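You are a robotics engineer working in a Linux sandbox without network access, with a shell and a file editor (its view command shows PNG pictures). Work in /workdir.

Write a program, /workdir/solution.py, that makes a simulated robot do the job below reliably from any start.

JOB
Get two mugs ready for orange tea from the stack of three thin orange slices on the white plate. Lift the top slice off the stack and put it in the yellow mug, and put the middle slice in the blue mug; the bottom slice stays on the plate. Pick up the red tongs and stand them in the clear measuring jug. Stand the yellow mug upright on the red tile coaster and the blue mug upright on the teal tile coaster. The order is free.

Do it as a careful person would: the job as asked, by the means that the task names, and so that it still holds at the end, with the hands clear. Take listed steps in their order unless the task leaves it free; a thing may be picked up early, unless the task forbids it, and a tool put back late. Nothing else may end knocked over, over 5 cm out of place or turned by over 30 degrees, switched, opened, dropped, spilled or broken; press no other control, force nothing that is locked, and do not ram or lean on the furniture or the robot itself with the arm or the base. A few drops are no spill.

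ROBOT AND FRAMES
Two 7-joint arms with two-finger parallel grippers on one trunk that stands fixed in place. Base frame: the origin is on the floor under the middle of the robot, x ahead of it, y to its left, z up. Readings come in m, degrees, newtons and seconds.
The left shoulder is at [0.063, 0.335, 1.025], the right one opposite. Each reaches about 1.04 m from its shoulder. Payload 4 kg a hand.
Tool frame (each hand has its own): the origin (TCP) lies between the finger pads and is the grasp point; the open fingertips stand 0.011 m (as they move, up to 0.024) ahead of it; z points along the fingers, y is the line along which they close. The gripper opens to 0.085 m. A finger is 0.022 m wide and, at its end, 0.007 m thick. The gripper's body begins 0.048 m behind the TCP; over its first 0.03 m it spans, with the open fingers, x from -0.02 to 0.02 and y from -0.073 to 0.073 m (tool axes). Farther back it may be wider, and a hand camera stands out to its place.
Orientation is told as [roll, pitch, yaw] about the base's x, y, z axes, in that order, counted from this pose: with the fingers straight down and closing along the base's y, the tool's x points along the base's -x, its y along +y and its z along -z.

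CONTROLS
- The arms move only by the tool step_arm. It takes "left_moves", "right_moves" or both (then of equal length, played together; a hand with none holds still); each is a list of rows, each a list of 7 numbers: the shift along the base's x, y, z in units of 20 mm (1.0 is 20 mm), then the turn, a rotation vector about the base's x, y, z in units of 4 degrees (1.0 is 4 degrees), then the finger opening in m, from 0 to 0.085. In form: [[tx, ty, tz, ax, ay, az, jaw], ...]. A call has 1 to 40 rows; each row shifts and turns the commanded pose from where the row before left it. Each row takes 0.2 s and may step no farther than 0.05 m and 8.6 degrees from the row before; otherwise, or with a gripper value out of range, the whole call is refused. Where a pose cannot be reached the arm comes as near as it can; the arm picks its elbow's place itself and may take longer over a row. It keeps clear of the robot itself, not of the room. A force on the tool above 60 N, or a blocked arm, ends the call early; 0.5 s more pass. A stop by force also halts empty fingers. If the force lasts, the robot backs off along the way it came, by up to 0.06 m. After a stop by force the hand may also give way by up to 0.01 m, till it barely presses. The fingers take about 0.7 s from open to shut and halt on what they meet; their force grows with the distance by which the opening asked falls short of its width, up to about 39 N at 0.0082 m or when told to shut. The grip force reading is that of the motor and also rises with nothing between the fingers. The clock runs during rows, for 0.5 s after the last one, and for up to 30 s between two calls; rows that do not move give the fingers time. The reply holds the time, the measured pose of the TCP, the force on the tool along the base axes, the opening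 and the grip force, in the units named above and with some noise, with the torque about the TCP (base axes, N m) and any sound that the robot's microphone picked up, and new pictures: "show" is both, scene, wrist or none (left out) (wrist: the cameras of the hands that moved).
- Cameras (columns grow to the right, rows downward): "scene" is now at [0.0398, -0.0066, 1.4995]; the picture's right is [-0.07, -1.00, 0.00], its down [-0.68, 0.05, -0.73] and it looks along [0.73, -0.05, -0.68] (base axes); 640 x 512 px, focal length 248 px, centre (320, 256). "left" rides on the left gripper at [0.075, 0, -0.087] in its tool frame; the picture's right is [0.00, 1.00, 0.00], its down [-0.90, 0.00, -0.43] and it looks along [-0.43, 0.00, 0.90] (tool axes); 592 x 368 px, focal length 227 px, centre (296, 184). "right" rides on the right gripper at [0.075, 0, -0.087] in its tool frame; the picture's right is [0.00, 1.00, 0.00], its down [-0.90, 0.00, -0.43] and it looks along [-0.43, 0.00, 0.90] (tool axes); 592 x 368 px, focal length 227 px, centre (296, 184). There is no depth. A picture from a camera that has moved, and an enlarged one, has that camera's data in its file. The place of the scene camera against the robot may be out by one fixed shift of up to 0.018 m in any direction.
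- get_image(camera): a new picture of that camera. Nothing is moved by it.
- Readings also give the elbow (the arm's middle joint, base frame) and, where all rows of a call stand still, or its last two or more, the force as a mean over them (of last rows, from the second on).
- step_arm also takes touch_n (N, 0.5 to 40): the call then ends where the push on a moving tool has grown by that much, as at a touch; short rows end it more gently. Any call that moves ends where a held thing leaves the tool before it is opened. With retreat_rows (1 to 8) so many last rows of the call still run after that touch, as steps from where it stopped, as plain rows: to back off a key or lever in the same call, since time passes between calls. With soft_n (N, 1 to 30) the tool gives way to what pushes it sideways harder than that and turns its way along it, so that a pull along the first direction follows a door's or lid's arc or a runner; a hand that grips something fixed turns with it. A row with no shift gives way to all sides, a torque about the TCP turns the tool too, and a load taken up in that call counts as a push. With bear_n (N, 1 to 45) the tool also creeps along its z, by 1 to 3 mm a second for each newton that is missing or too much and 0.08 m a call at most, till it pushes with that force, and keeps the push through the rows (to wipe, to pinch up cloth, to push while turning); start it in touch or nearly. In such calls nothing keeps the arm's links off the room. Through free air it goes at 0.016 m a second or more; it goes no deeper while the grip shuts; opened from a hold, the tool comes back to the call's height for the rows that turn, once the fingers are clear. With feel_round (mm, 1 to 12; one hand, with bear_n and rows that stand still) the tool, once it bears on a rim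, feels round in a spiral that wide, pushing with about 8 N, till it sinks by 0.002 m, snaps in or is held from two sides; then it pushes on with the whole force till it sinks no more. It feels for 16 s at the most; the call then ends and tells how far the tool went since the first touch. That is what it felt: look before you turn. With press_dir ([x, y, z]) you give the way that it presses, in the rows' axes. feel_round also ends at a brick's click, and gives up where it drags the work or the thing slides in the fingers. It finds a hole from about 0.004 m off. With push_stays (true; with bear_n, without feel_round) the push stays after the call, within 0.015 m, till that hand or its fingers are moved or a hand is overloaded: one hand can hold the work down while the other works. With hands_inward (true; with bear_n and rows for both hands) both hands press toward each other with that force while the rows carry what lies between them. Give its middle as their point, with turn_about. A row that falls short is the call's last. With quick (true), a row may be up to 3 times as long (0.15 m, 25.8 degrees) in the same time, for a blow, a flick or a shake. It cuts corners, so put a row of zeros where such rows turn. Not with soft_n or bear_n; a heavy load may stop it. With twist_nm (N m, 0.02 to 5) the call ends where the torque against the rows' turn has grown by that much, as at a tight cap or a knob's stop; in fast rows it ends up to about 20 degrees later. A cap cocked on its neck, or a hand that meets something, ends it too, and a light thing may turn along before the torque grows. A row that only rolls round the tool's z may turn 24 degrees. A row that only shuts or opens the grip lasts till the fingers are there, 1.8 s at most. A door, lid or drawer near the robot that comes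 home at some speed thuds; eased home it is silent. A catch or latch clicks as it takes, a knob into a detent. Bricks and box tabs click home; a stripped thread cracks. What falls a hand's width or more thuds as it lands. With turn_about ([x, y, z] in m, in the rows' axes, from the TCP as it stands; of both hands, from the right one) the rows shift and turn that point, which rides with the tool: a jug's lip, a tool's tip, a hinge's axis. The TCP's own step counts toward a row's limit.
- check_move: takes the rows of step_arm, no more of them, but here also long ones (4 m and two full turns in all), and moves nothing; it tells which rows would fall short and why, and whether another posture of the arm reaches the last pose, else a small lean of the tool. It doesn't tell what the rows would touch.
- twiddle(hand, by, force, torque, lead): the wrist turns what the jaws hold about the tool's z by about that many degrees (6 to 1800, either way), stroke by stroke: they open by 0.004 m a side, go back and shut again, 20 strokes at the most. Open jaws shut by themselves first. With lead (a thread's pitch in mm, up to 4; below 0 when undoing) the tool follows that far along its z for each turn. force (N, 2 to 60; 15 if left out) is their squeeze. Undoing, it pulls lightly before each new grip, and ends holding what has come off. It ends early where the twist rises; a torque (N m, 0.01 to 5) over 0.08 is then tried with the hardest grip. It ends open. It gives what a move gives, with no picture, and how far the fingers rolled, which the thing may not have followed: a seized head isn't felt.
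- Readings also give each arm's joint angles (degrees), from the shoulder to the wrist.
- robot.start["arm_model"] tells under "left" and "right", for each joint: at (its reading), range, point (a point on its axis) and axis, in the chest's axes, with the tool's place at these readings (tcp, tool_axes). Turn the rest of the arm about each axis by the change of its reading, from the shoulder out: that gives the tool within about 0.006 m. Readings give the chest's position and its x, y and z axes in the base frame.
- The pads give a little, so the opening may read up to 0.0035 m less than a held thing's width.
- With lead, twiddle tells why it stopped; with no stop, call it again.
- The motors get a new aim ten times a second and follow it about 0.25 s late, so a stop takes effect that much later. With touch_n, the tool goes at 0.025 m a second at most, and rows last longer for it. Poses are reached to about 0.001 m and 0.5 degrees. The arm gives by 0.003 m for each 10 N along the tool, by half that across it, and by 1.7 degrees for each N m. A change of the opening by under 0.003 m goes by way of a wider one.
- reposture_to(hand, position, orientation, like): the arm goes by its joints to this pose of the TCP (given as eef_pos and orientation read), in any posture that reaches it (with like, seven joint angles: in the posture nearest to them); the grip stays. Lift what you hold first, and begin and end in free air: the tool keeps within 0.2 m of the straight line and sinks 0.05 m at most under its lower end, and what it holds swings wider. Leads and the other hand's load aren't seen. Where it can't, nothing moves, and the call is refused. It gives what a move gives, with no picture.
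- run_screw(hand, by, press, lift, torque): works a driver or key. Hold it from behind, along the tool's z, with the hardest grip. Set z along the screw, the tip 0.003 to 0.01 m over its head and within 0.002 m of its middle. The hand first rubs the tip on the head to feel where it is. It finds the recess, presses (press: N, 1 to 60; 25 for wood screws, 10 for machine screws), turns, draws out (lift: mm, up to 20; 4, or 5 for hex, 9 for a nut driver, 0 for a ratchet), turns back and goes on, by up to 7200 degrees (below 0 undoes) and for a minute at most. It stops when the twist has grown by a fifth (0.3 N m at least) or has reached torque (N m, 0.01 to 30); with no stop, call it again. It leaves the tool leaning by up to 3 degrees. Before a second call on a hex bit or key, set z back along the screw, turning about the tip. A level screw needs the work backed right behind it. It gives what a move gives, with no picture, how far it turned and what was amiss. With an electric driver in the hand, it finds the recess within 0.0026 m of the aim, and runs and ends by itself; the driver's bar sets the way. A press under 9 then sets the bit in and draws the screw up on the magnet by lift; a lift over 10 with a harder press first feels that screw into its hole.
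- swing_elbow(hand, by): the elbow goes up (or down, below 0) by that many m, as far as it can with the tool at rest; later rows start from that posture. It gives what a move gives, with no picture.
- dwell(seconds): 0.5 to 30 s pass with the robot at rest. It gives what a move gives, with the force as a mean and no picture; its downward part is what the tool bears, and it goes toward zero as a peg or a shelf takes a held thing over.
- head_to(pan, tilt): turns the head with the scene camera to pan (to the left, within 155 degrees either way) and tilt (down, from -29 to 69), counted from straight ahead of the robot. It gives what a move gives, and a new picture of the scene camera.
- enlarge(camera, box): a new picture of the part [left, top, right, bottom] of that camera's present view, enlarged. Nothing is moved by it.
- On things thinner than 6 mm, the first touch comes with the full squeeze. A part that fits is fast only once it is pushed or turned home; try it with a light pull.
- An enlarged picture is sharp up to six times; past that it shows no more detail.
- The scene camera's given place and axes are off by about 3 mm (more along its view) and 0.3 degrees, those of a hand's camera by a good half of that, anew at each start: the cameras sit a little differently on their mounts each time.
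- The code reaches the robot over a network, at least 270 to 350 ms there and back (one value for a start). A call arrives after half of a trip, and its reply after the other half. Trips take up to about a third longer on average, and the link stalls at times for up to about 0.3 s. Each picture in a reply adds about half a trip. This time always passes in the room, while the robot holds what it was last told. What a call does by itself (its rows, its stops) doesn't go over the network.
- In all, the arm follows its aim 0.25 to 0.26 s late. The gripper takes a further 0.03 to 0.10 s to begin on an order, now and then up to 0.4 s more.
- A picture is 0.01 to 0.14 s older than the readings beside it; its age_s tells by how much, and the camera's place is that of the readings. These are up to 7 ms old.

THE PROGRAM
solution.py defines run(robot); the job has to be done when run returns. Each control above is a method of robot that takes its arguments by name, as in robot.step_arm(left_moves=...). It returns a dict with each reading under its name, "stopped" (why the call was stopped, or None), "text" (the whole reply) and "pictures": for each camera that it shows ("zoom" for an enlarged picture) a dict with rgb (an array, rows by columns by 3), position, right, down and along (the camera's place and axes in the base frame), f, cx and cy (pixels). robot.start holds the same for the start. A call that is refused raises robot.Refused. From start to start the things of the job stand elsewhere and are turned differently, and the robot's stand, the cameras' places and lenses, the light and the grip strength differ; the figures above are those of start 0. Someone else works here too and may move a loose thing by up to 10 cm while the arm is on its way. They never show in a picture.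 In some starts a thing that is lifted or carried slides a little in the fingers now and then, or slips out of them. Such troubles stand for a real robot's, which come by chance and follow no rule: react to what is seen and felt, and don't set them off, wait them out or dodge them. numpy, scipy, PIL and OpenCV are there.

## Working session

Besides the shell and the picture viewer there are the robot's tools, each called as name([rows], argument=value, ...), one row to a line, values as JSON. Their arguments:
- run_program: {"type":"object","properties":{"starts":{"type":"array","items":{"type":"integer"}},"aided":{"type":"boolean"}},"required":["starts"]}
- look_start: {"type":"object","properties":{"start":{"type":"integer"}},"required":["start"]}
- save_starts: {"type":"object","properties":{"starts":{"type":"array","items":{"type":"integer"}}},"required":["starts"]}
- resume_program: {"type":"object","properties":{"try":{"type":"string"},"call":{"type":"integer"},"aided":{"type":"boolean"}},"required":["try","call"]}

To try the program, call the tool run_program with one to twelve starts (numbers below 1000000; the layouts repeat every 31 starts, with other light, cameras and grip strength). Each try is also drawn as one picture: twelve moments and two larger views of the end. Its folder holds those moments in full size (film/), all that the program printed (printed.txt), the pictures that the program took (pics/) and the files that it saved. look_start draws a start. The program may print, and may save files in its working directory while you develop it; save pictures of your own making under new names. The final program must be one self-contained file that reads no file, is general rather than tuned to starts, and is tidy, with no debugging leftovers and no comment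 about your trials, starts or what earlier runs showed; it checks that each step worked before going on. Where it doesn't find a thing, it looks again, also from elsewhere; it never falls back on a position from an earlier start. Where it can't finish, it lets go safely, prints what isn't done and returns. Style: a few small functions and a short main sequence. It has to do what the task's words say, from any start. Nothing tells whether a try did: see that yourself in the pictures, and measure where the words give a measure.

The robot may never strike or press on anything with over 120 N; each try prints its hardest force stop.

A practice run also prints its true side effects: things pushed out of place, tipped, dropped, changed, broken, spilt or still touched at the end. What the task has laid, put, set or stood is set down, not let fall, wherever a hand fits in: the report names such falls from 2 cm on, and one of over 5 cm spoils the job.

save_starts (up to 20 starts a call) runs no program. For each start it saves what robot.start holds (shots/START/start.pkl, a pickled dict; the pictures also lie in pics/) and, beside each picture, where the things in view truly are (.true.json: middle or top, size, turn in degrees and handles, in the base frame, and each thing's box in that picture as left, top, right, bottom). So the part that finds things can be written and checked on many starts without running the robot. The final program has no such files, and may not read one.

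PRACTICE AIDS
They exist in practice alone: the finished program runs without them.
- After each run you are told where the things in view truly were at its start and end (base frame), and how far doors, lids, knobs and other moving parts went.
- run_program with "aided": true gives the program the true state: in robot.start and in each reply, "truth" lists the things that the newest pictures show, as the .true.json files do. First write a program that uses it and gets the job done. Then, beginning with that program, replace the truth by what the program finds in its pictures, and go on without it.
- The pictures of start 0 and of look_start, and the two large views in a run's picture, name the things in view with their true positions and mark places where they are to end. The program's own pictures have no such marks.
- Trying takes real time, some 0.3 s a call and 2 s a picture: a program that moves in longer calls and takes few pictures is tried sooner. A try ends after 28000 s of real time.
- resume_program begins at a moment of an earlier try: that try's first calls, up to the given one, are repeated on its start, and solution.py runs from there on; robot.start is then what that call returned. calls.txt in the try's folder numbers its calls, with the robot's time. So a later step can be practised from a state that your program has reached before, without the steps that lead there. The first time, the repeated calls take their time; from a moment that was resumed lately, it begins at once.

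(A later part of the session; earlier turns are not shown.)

```bash
cd /workdir; cat src/p1_vision.py
```

```text
# ---------------------------------------------------------------- pictures

class View:
    """A picture with its colour maps. `free` is 1 where nothing known hides the counter and what is on it."""

    def __init__(self, picture, shift=0.0, cast=None):
        self.eye, self.focal = np.array(picture["position"]) + shift, picture["f"]
        self.centre = np.array([picture["cx"], picture["cy"]]) - 0.5
        lens = np.c_[np.eye(3, 2) * self.focal, np.append(self.centre, 1)]
        self.matrix = lens @ np.array([picture[axis] for axis in ("right", "down", "along")])
        self.log = np.log(cv2.GaussianBlur(picture["rgb"].astype(np.float32), (0, 0), 0.6) + 8)
        self.light = self.log.mean(2)
        self.free = np.ones_like(self.light)
        chroma = self.log[..., :2] - self.log[..., 1:]
        self.cast = self.counter_value(chroma) if cast is None else cast
        a, b = np.moveaxis(chroma - self.cast, 2, 0)
        warm, orange = ramp(b - a, 0.05, 0.2) * ramp(b, 0.1, 0.25), ramp(a - 0.16 * b, 0.03, 0.11)
        self.colour = {"red": ramp(a - 0.4 * b, 0.17, 0.38), "teal": ramp(b - a, 0.12, 0.3) * ramp(-a, 0.2, 0.35),
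                       "blue": ramp(-a - b, 0.4, 0.65) * ramp(a - b, -0.2, -0.1),
                       "yellow": warm * (1 - orange), "orange": warm * orange, "ruddy": a + b}

    def counter_value(self, image):
        """The image's usual value on the bare counter; colours are taken against the counter's hue."""
        patch = (0, WORK_MIDDLE, WORK_HALF - (0.1, 0.3), 0.01)
        brown = self.overhead(self.log[..., 0] - self.log[..., 2], *patch) > 0.15
        return np.median(self.overhead(image, *patch)[brown], 0)

    def pixels(self, points):
        ray = (points - self.eye) @ self.matrix.T
        return ray[..., :2] / np.maximum(ray[..., 2:], 1e-3)

    def sample(self, image, points):
        """The image's values where these points of the room appear, 0 outside of it."""
        u, v = np.moveaxis(self.pixels(points), -1, 0)
        return map_coordinates(image, [v, u], order=1)

    def overhead(self, image, height, middle, half, step, border=cv2.BORDER_CONSTANT):
        """The image laid onto a level plane: rows run along x, columns along y."""
        corner = np.append(middle[:2] - half, COUNTER + height)
        warp = self.matrix @ np.column_stack([(0, step, 0), (step, 0, 0), corner - self.eye])
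        rows, columns = np.rint(2 * np.broadcast_to(half, 2) / step).astype(int) + 1
        return cv2.warpPerspective(image, warp, (columns, rows), borderMode=border,
                                   flags=cv2.INTER_LINEAR | cv2.WARP_INVERSE_MAP)

    def masked(self, outlines):
        view = copy(self)
        view.free = self.free.copy()
        for outline in outlines:
            cv2.fillPoly(view.free, [np.rint(outline).astype(np.int32)], 0.0)
        return view

    def past_fingers(self, jaw):
        """This view of a hand camera with its own fingers left out."""
        finger = np.array([(-0.4, 1.2), (-0.4, 0.56), (-0.02, 0.56), (-0.02, 0.06), (0.13, 0.06), (0.33, 0.3),
                           (0.62, 0.38), (1.7, 1.2)]) + (4 * jaw, 0)
        return self.masked(finger * (side, 1) * self.focal + self.centre for side in (1, -1))

    def without(self, *bodies):
        """This view with what these bodies hide left out. A body is a pose and its balls."""
        spokes = 1.4 * np.vstack([np.eye(3), -np.eye(3)])
        clouds = [carried(frame, balls)[:, None] + balls[:, 3, None, None] * spokes for frame, balls in bodies if len(balls)]
        return self.masked(cv2.convexHull(np.float32(self.pixels(cloud.reshape(-1, 3)).clip(-2000, 2000))) for cloud in clouds)

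    def beside_mugs(self, feet):
        return self.without(*[(pose(foot, np.eye(3)), MUG_WALL) for foot in feet])

    def sharpened(self):
        """This view with only its thin lines and edges left, and not its patches of light."""
        view = copy(self)
        view.log = self.log - cv2.GaussianBlur(self.log, (0, 0), 1.2)
        return view

    def tint(self, colour):
        return self.colour[colour] * self.free

    def along_edges(self, lines):
        """How well each straight row of points runs along an edge of the picture, from -1 (across) to 1."""
        cosine, sine = edge_angles(self.log, 1, self.free, 0.04)
        du, dv = np.moveaxis(self.pixels(lines[..., -1:, :]) - self.pixels(lines[..., :1, :]), -1, 0)
        twice = 2 * np.arctan2(du, dv)
        return -(self.sample(cosine, lines) * np.cos(twice) + self.sample(sine, lines) * np.sin(twice)).mean(-1)


def edge_angles(image, gain, free, faint):
    """Cosine and sine of twice the angle across the image's edges, from down to right; small where they are faint."""
    down, right = (cv2.Sobel(image, -1, *order, scale=gain / 8) for order in ((0, 1), (1, 0)))
    dd, rr, dr = (cv2.transform(square, np.ones((1, 3))) for square in (down * down, right * right, down * right))
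    scale = free / (dd + rr + faint ** 2)
    return (dd - rr) * scale, 2 * dr * scale


@dataclass
class Search:
    """A grid of places on the counter; its methods rate all of them at once."""
    middle: np.ndarray
    half: np.ndarray
    step: float
    reach: float = 0.075  # how far round a place its rating looks

    def __post_init__(self):
        self.pad = int(self.reach / self.step)

    def flat(self, view, image, height, border=cv2.BORDER_CONSTANT):
        return view.overhead(image, height, self.middle, self.half + self.pad * self.step, self.step, border)

    def cells(self, reach):
        n = int(reach / self.step) + 1
        return np.mgrid[-n:n + 1, -n:n + 1] * self.step

    def within(self, distance, limit):
        return ramp(limit - distance, -self.step, self.step)

    def band(self, inner, outer):
        """A ring-shaped weight that sums to 1."""
        radius = np.hypot(*self.cells(outer))
        weight = self.within(radius, outer) - self.within(radius, inner)
        return weight / weight.sum()

    def correlate(self, image, kernel):
        full = cv2.filter2D(np.float32(image), cv2.CV_32F, kernel, borderType=cv2.BORDER_CONSTANT)
        return full[self.pad:-self.pad, self.pad:-self.pad]

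    def share(self, view, colour, height, inner, outer):
        """How much of a ring at this height has the colour."""
        return self.correlate(self.flat(view, view.tint(colour), height), self.band(inner, outer))

    def verdict(self, views, colour, height):
        """A map of this height: 1 where the views show the colour, -1 where they show another, 0 where it is hidden."""
        seen = sum(self.flat(view, view.free, height) for view in views)
        return (2 * sum(self.flat(view, view.tint(colour), height) for view in views) - seen) / seen.clip(1)

    def circle(self, view, height, inner, outer, faint):
        """How much of a ring at this height lies on edges that run along it."""
        pixel = np.linalg.norm(view.eye - np.append(self.middle[:2], COUNTER + height)) / view.focal
        flat = self.flat(view, cv2.GaussianBlur(view.log, (0, 0), 0.4 * self.step / pixel), height, cv2.BORDER_REPLICATE)
        cosine, sine = edge_angles(flat, max(pixel / self.step, 1), self.flat(view, view.free, height), faint)
        weight, (x, y) = self.band(inner, outer), self.cells(outer)
        twice = 2 * np.arctan2(y, x)
        return (self.correlate(cosine, weight * np.cos(twice)) + self.correlate(sine, weight * np.sin(twice))).clip(0)

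    def off(self, boxes, distance):
        """True at the places that are at least this far from all the boxes."""
        x, y = (m + np.arange(np.rint(2 * h / self.step) + 1) * self.step - h
                for m, h in zip(self.middle, np.broadcast_to(self.half, 2)))
        return (gaps(np.stack(np.broadcast_arrays(x[:, None], y, COUNTER), -1), boxes) >= distance).all(-1)

    def best(self, rating, turn=0.0):
        cell = np.unravel_index(np.argmax(rating), rating.shape)
        place = self.middle[:2] - self.half + np.array(cell) * self.step
        return Thing(np.append(place, COUNTER), turn, float(rating[cell]))

    def best_turned(self, image, kernel, turns):
        """The best place and turn for a kernel that is given as a function of the turn."""
        return max((self.best(self.correlate(image, kernel(turn)), turn) for turn in turns), key=lambda t: t.match)

    def turned(self, reach, turn):
        """The cells of a kernel in the axes of a turned thing."""
        (x, y), (c, s, _) = self.cells(reach), heading(turn)
        return c * x + s * y, c * y - s * x


def search_area(near, within, step):
    return Search(WORK_MIDDLE, WORK_HALF, step) if near is None else Search(near, within, step)


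def locate(rate, near, within):
    """The best place for a rating, anywhere or near a point: first coarsely, then finely."""
    coarse = search_area(near, within, 0.0025 if near is None else 0.002)
    fine = Search(coarse.best(rate(coarse)).at, 0.004, 0.0005)
    return fine.best(rate(fine))


def camera_shift(views, tools):
    """How far a hand camera sits from its given place (tool axes), told by the lit sides of the open pads."""
    y0, y1, z0, z1 = 0.0435, 0.0495, -0.0259, 0.0086
    edges = [(y, z, dy, 0) for y, dy in ((y0, 1), (y1, -1)) for z in np.linspace(z0, z1, 12)[1:-1]]
    edges += [(y, z, 0, dz) for z, dz in ((z0, 1), (z1, -1)) for y in np.linspace(y0, y1, 7)[1:-1]]
    points = np.array([(0.011, side * y, z) for y, z, _, _ in edges for side in (1, -1)])
    inward = np.array([(0, side * dy, dz) for _, _, dy, dz in edges for side in (1, -1)]) * 0.0008
    shift = np.zeros(3)
    for step, count in ((0.001, 7), (0.00025, 5)):
        shifts = shift + step * np.array(list(product(range(-count, count + 1), repeat=3)))
        contrast = 0
        for view, tool in zip(views, tools):
            inside, outside = (view.sample(view.light, (points + s - shifts[:, None]) @ tool[:3, :3].T + tool[:3, 3])
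                               for s in (inward, -inward))
            contrast += np.tanh(2 * (inside - outside)).mean(1)
        shift = shifts[np.argmax(contrast)]
    return shift


# ---------------------------------------------------------------- finding the things

def find_mug(views, colour, near=None, within=0.14, foot=0.0):
    """An upright mug: a round rim above a wall of its colour. Its turn is the handle's direction."""
    def rate(search):
        def in_view(view):
            rim = search.circle(view, foot + MUG_HEIGHT, 0.0362, 0.0402, 0.12)
            wall = np.max([search.share(view, colour, foot + h, 0.036, 0.040) for h in (0.05, 0.089)], 0)
            inside = search.share(view, colour, foot + MUG_HEIGHT, 0.026, 0.033)
            return rim * ramp(wall - 0.7 * inside, 0.02, 0.25)
        return np.max([in_view(view) for view in views], 0)

    mug = locate(rate, near, within)
    mug.at = mug.at + foot * UP
    turns = np.arange(-180, 180, 4.0)
    handle = np.array([(0.050, 0.078), (0.060, 0.078), (0.069, 0.073), (0.073, 0.064),
                       (0.073, 0.052), (0.070, 0.040), (0.062, 0.032), (0.052, 0.028)])
    points = mug.at + heading(turns)[:, None] * handle[:, :1] + handle[:, 1:] * UP
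    votes = sum(view.sample((view.colour[colour] - 0.12) * view.beside_mugs([mug.at]).free, points).sum(1) for view in views)
    mug.turn = turns[np.argmax(votes + np.roll(votes, 1) + np.roll(votes, -1))]
    return mug


def find_coaster(views, colour, near=None, within=0.14):
    """A square of this colour round a white ring. Its match is that of the part that is not hidden."""
    def fit(search, turns):
        def tile(turn):
            x, y = search.turned(1.42 * TILE_HALF, turn)
            weight = search.within(np.maximum(abs(x), abs(y)), TILE_HALF) - search.within(np.hypot(x, y), 0.027)
            return weight / weight.sum()

        verdict = search.verdict(views, colour, TILE_HEIGHT)
        best = search.best_turned(verdict, tile, turns)
        return replace(best, match=best.match / max(search.correlate(verdict != 0, tile(best.turn)).max(), 0.25))

    rough = fit(search_area(near, within, 0.003), np.arange(0, 90, 7.5))
    return fit(Search(rough.at, 0.006, 0.001), rough.turn + np.arange(-6, 7, 2))


def find_jug(views, taken, near=None, within=0.14):
    """The clear jug: its faint rim above the ring of its base. Its turn is the handle's direction."""
    def rate(search):
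        both = sum(search.circle(view, JUG_HEIGHT, JUG_RADIUS - 0.002, JUG_RADIUS + 0.002, 0.015)
                   * search.circle(view, 0.004, 0.039, 0.049, 0.015) for view in sharp)
        return np.sqrt(both) * search.off(taken, 0.035)

    sharp = [view.sharpened() for view in views]
    jug = locate(rate, near, within)
    handle = [((0.064, 0.010, 0.126), (0.086, 0.010, 0.126), 2), ((0.091, 0.008, 0.115), (0.089, 0.008, 0.03), 1)]
    spout = [((-0.052, 0.028, 0.145), (-0.069, 0.007, 0.145), 1), ((-0.058, 0.004, 0.145), (-0.055, 0.02, 0.145), -0.5)]
    turns = np.arange(-180, 180, 3.0)
    frames = pose(jug.at, turned(UP, turns))
    lines = np.array([carried(frames, np.linspace(start, end, 12) * (1, side, 1))
                      for start, end, _ in handle + spout for side in (1, -1)])
    votes = np.repeat([weight for *_, weight in handle + spout], 2) @ sum(view.along_edges(lines) for view in views)
    jug.turn = turns[np.argmax(votes + np.roll(votes, 1) + np.roll(votes, -1))]
    return jug


def find_tongs(views, near=None, within=0.2):
    """The tongs lying open: two thin red arms that meet. Their turn points from the hinge to the tips."""
    along = np.r_[np.arange(-0.112, 0.033, 0.004), np.arange(0.038, 0.078, 0.008), np.arange(0.08, 0.13, 0.004)]
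    red = np.where((along < 0.034) | (along > 0.079), 1.0, -0.5)
    marks = [(s, side * (tongs_half_gap(s) + out), weight * share) for s, weight in zip(along, red)
             for side in (1, -1) for out, share in ((0, 1), (0.017, -0.8 * (weight > 0)))]
    marks += [(s, 0, 2.0) for s in (-0.14, -0.133, -0.126)] + [(s, 0, -1.5) for s in np.arange(0.03, 0.13, 0.008)]
    marks = np.array(marks)
    weights, height = marks[:, 2] / marks[:, 2].clip(0).sum(), TONGS_AXIS
    search = search_area(near, within, 0.004)
    soft = [cv2.GaussianBlur(view.tint("red"), (0, 0), 1.0) for view in views]

    def outline(turn):
        return marks[:, :1] * heading(turn) + marks[:, 1:2] * heading(turn + 90)

    def kernel(turn):
        cells = np.zeros((81, 81), np.float32)
        np.add.at(cells, tuple((40 + np.rint(outline(turn)[:, :2] / search.step).astype(int)).T), weights)
        return cells

    def misfit(change):
        points = rough.at + (change[0], change[1], height) + outline(rough.turn + 500 * change[2])
        return -np.max([view.sample(image, points) for view, image in zip(views, soft)], 0) @ weights

    redness = np.max([search.flat(view, image, height) for view, image in zip(views, soft)], 0)
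    rough = search.best_turned(cv2.GaussianBlur(redness, (0, 0), 0.7), kernel, np.arange(-180, 180, 3.0))
    fit = minimize(misfit, np.zeros(3), method="Nelder-Mead",
                   options={"initial_simplex": 0.003 * np.eye(4, 3), "xatol": 1e-4, "fatol": 1e-3})
    return Thing(rough.at + (fit.x[0], fit.x[1], 0), rough.turn + 500 * fit.x[2], -fit.fun)


def find_slices(views, top, taken, near=None, within=0.14):
    """The orange outline of a slice or stack that is about this high. Its place is the middle of its face."""
    def rate(search):
        verdict = search.verdict(views, "orange", (top + PLATE_FLOOR) / 2)
        around = search.correlate(verdict.clip(0), search.band(SLICE_RADIUS, SLICE_RADIUS + 0.01))
        return (search.correlate(verdict, search.band(-1, SLICE_RADIUS)) - around) * search.off(taken, 0.06)

    found = locate(rate, near, within)
    return replace(found, at=found.at + top * UP)


def find_plate(views, near=None, within=0.14):
    search = replace(search_area(near, within, 0.003), reach=PLATE_RADIUS + 0.01)
    return search.best(np.max([search.circle(view, PLATE_HEIGHT, PLATE_RADIUS - 0.003, PLATE_RADIUS + 0.001, 0.2)
                               for view in views], 0))


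def find_tray(views, near=None):
    """The tray of bottles, by its dark right wall on the lighter counter. Its place is the middle of that wall."""
    search = Search(WORK_MIDDLE + (0, 0.3), np.array([0.1, 0.4]), 0.004, TRAY_LENGTH / 2 + 0.04)
    dark = [ramp(view.counter_value(view.light) - view.light, 0.45, 0.9) for view in views]
    darkness = sum(search.flat(view, (2 * image - 1) * view.free, 0) for view, image in zip(views, dark)).clip(-1, 1)
    x, y = search.cells(TRAY_LENGTH / 2 + 0.03)
    wall = (abs(x) < TRAY_LENGTH / 2) & (y >= 0) & (y < 0.04)
    beside = (y > -0.03) & (y < 0.04) & ~wall
    return search.best(search.correlate(darkness, (wall / wall.sum() - beside / beside.sum()) / 2))


def find_stood_tongs(views, jug):
    """The tongs standing in the jug on either end: two red arms that rise from its floor and lean on its rim."""
    along = np.r_[np.arange(-0.13, 0.033, 0.008), np.arange(0.085, 0.13, 0.008)]
    arms = np.array([(s, side * tongs_half_gap(s), 0) for s in along for side in (1, -1)])
    soft = [cv2.GaussianBlur(view.tint("red"), (0, 0), 1.5) for view in views]

    def redness(end, x, y, toward, lean, spin):
        frames = pose(jug.at + np.stack([x, y, JUG_FLOOR + 0 * x], -1),
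                      turned(heading(toward + 90), lean) @ turned(UP, spin) @ turned(LEFT, 90 * end))
        points = carried(frames, arms - (TONGS_TIP if end > 0 else TONGS_HINGE) * AHEAD)
        seen = sum(view.sample(view.free, points) for view in views)
        return (sum(view.sample(image, points) for view, image in zip(views, soft)) / np.maximum(seen, 1)).mean(-1)

    feet = np.arange(-0.036, 0.04, 0.012)
    ways = cases(feet, feet, range(0, 360, 10), range(12, 36, 4), range(0, 180, 30))
    ways = ways[:, apart(ways[:2].T + np.tan(np.radians(ways[3, :, None])) * 0.138 * heading(ways[2])[:, :2], 0 * UP) < 0.06]
    return replace(jug, match=max(redness(end, *ways).max() for end in (1, -1)))


def disc(middle, radius):
    """Points that fill a level circle."""
    x, y = cases(*[np.linspace(-radius, radius, 41)] * 2)
    return (middle + np.c_[x, y, 0 * x])[np.hypot(x, y) <= radius]


def rim_match(view, mug):
    """How plainly the view shows this mug's rim at its place."""
    return Search(mug.at, 0.008, 0.001).circle(view, mug.at[2] - COUNTER + MUG_HEIGHT, 0.0362, 0.0402, 0.12).max()


def ruddiness(view, mug):
    """How warm the colour on this mug's floor is, seen from above."""
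    return np.median(view.sample(view.colour["ruddy"], disc(mug.at + 0.014 * UP, 0.022)))
```

```bash
cd /workdir; cat src/p2_arm.py
```

```text
# ---------------------------------------------------------------- the arms

REST, REST_JOINTS = pose((0.35, 0.6, 1.25), aimed(40, 20)), [-40, 0, 0, 75, 0, 88, 0]  # of the left arm
MIRROR = np.diag([1.0, -1.0, 1.0, 1.0])


def margins(centres, radii, boxes):
    """The room between some balls and each box: below 0 they touch, from 1 on there is plenty."""
    return ((gaps(centres, boxes) - radii[..., None]).min(-2) - 0.001) / 0.03


def cost_of(margin):
    """Grows as margins get small, and passes BARRED where one of them is used up."""
    return ((1 - margin.clip(max=1)) ** 2).sum(-1) + BARRED * (margin < 0).any(-1)


def plain_ways(start, goal):
    """Ways with two stops between start and goal: over things, and round them."""
    level, pull = cases(np.arange(0.95, 1.36, 0.05), (0.0, 0.06, 0.14))
    over = [raised(pulled, (level - spot(pulled)[:, 2]).clip(0))
            for pulled in (backed(end, pull * (spot(end)[2] < level)) for end in (start, goal))]
    share, *aside = cases((0.0, 0.3), *[(-0.18, -0.11, -0.05, 0, 0.05, 0.11, 0.18)] * 2)
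    across = heading(bearing(spot(goal) - spot(start)) + 90)
    around = [shifted(blend(start, goal, s), a[:, None] * across) for s, a in zip((share, 1 - share), aside)]
    return np.stack(np.broadcast_arrays(start, *map(np.concatenate, zip(over, around)), goal), 1)


def varied(way, chance, count=120):
    """This way, and others with its inner stops shifted and turned."""
    shift, turn = chance.normal(size=(2, count, 4, 3)) * np.outer(np.linspace(0, 1, count), (0, 1, 1, 0))[..., None]
    return pose(spot(way) + 0.09 * shift, turned(turn, 25) @ way[:, :3, :3])


class Arm:
    """One arm with its hand camera. `aim` is the commanded pose, `load` what the hand holds (balls, tool axes)."""
    DOWN = np.diag([-1.0, 1.0, -1.0])  # the tool's axes at which its orientation reads zero

    def __init__(self, robot, side):
        self.robot, self.side, self.reading = robot, side, robot.start
        self.shoulder = np.array([0.063, 0.335 if side == "left" else -0.335, 1.025])
        self.rest = REST if side == "left" else MIRROR @ REST @ MIRROR
        self.aim, self.jaw, self.load = self.measured(), OPEN, np.zeros((0, 4))
        self.cast = self.camera = None

    def read(self, name):
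        return self.reading[f"{self.side}_{name}"]

    def measured(self):
        turn = Rotation.from_euler("xyz", self.read("orientation"), degrees=True).as_matrix()
        return pose(self.read("eef_pos"), turn @ self.DOWN)

    def limits(self, poses):
        """Margins to the limits of reach and wrist, and points along the arm with its elbow up."""
        fingers = poses[..., :3, 2]
        wrist = spot(poses) - HAND * fingers
        reach = np.linalg.norm(wrist - self.shoulder, axis=-1, keepdims=True)
        outward = unit(wrist - self.shoulder)
        hinge = unit(np.cross(UP, outward))
        along = ((UPPER_ARM ** 2 - FOREARM ** 2 + reach ** 2) / (2 * reach)).clip(max=UPPER_ARM)
        elbow = self.shoulder + along * outward + np.sqrt(UPPER_ARM ** 2 - along ** 2) * np.cross(outward, hinge)
        forearm = unit(wrist - elbow)
        bend_axis = unit(np.cross(forearm, fingers))

        def angle(start, end, axis):
            return np.degrees(np.arctan2((np.cross(start, end) * axis).sum(-1), (start * end).sum(-1)))
        bend, roll = angle(forearm, fingers, bend_axis), angle(bend_axis, -poses[..., :3, 1], fingers)
        twist = (angle(hinge, bend_axis, forearm) + roll + 180) % 360 - 180
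        twist = np.maximum(abs(twist), abs(roll) * (bend > 35))
        room = [(0.718 - reach[..., 0]) / 0.04, (apart(wrist, self.shoulder) - 0.1) / 0.08,
                (reach[..., 0] - 0.3) / 0.05, (113 - bend) / 15, (150 - twist) / 70]
        links = [wrist, (2 * wrist + elbow) / 3, (wrist + 2 * elbow) / 3, elbow, (2 * elbow + self.shoulder) / 3]
        return np.stack(room, -1), np.stack(links, -2)

    def cost(self, poses, balls, boxes):
        """How awkward each pose is for the arm and for these balls, which ride with the tool."""
        room, links = self.limits(poses)
        clear = np.minimum(margins(carried(poses, balls), balls[..., 3], boxes), margins(links, np.full(5, 0.06), boxes))
        return cost_of(np.concatenate([room, clear], -1))

    def send(self, poses, jaws=None, **options):
        """Steps through the poses, one a row. Tells whether the arm was stopped or fell short."""
        rows = rows_through(np.concatenate([self.aim[None], poses]), self.jaw if jaws is None else jaws)
        self.aim, self.jaw = poses[-1], rows[-1, -1]
        for first in range(0, len(rows), 40):
            self.reading = self.robot.step_arm(**{f"{self.side}_moves": rows[first:first + 40].tolist()}, **options)
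            if self.reading["stopped"] or "out of reach" in self.reading["text"]:
                self.aim = self.measured()
                return True
        return False

    def move(self, *goals, step=0.015):
        if self.send(track([self.aim, *goals], step)[1:]):
            raise Trouble(f"the {self.side} arm fell short or was stopped: {self.reading['stopped']}")

    def feel(self, goal, force, step=0.003):
        """Goes slowly toward the goal, allowing for how far the arm stands off its aim. Tells whether it touched."""
        goal = shifted(goal, spot(self.aim) - spot(self.measured()))
        return self.send(track([self.aim, goal], step)[1:], touch_n=force)

    def grip(self, jaw):
        """Sets the opening and tells the width reached."""
        self.send(np.stack([self.aim] * 2), jaw)
        return self.read("width")

    def holds(self):
        return len(self.load) > 0 and self.read("width") > self.jaw + 0.001

    def way_costs(self, ways, boxes):
        """The cost of each way, and whether it is free. A load is kept low, and over the counter."""
        poses = blend(ways[:, :-1, None], ways[:, 1:, None], np.linspace(0, 1, 11)[1:]).reshape(len(ways), -1, 4, 4)
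        lengths = np.linalg.norm(np.diff(spot(ways), axis=1), axis=-1)
        strain = self.cost(poses, np.vstack([hand_body(self.jaw), self.load]), boxes)
        costs = (strain * np.repeat(lengths + 0.02, 10, 1)).sum(1) + lengths.sum(1)
        if len(self.load):
            costs += 5 * spot(poses)[..., 2].max(1) + 30 * (abs(spot(poses)[..., 0] - WORK_MIDDLE[0]).max(1) - 0.28).clip(0)
        under_way = np.linalg.norm(spot(poses) - spot(self.aim), axis=-1) > 0.05
        return costs, ~(under_way & (strain >= BARRED)).any(1)

    def route(self, goal, boxes):
        """The stops of the cheapest way to the goal. The way to rest is taken even if it is tight."""
        ways, chance = plain_ways(self.aim, goal), np.random.default_rng(0)
        for _ in range(8):
            costs, free = self.way_costs(ways, boxes)
            best = np.argmin(costs)
            if free[best]:
                return ways[best, 1:]
            ways = varied(ways[best], chance)
        if goal is not self.rest:
            raise Trouble(f"the {self.side} arm finds no free way")
        return ways[0, 1:]

    def travel(self, goal, boxes):
        self.move(*self.route(goal, boxes), step=0.022 if len(self.load) else 0.04)

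    def raise_elbow(self):
        with suppress(self.robot.Refused):
            self.reading = self.robot.swing_elbow(hand=self.side, by=0.2)

    def unwind(self):
        """Goes by the joints to the pose and posture of rest."""
        orientation = Rotation.from_matrix(self.rest[:3, :3] @ self.DOWN).as_euler("xyz", degrees=True)
        self.reading = self.robot.reposture_to(hand=self.side, position=spot(self.rest).tolist(),
                                               orientation=orientation.tolist(), like=REST_JOINTS)
        self.aim = self.rest

    def view(self, reading):
        """The hand camera's view in this reading. The first one also measures the camera's place and colour cast."""
        self.reading = reading
        picture, tool = reading["pictures"][self.side], self.measured()
        if self.camera is None:
            first = View(picture)
            self.cast, self.camera = first.cast, camera_shift([first], [tool])
        return View(picture, tool[:3, :3] @ self.camera, self.cast).past_fingers(self.jaw)

    def look(self):
        if self.send(self.aim[None], show="wrist"):
            raise Trouble(f"the {self.side} arm was stopped: {self.reading['stopped']}")
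        return self.view(self.reading).without((self.measured(), self.load))
```

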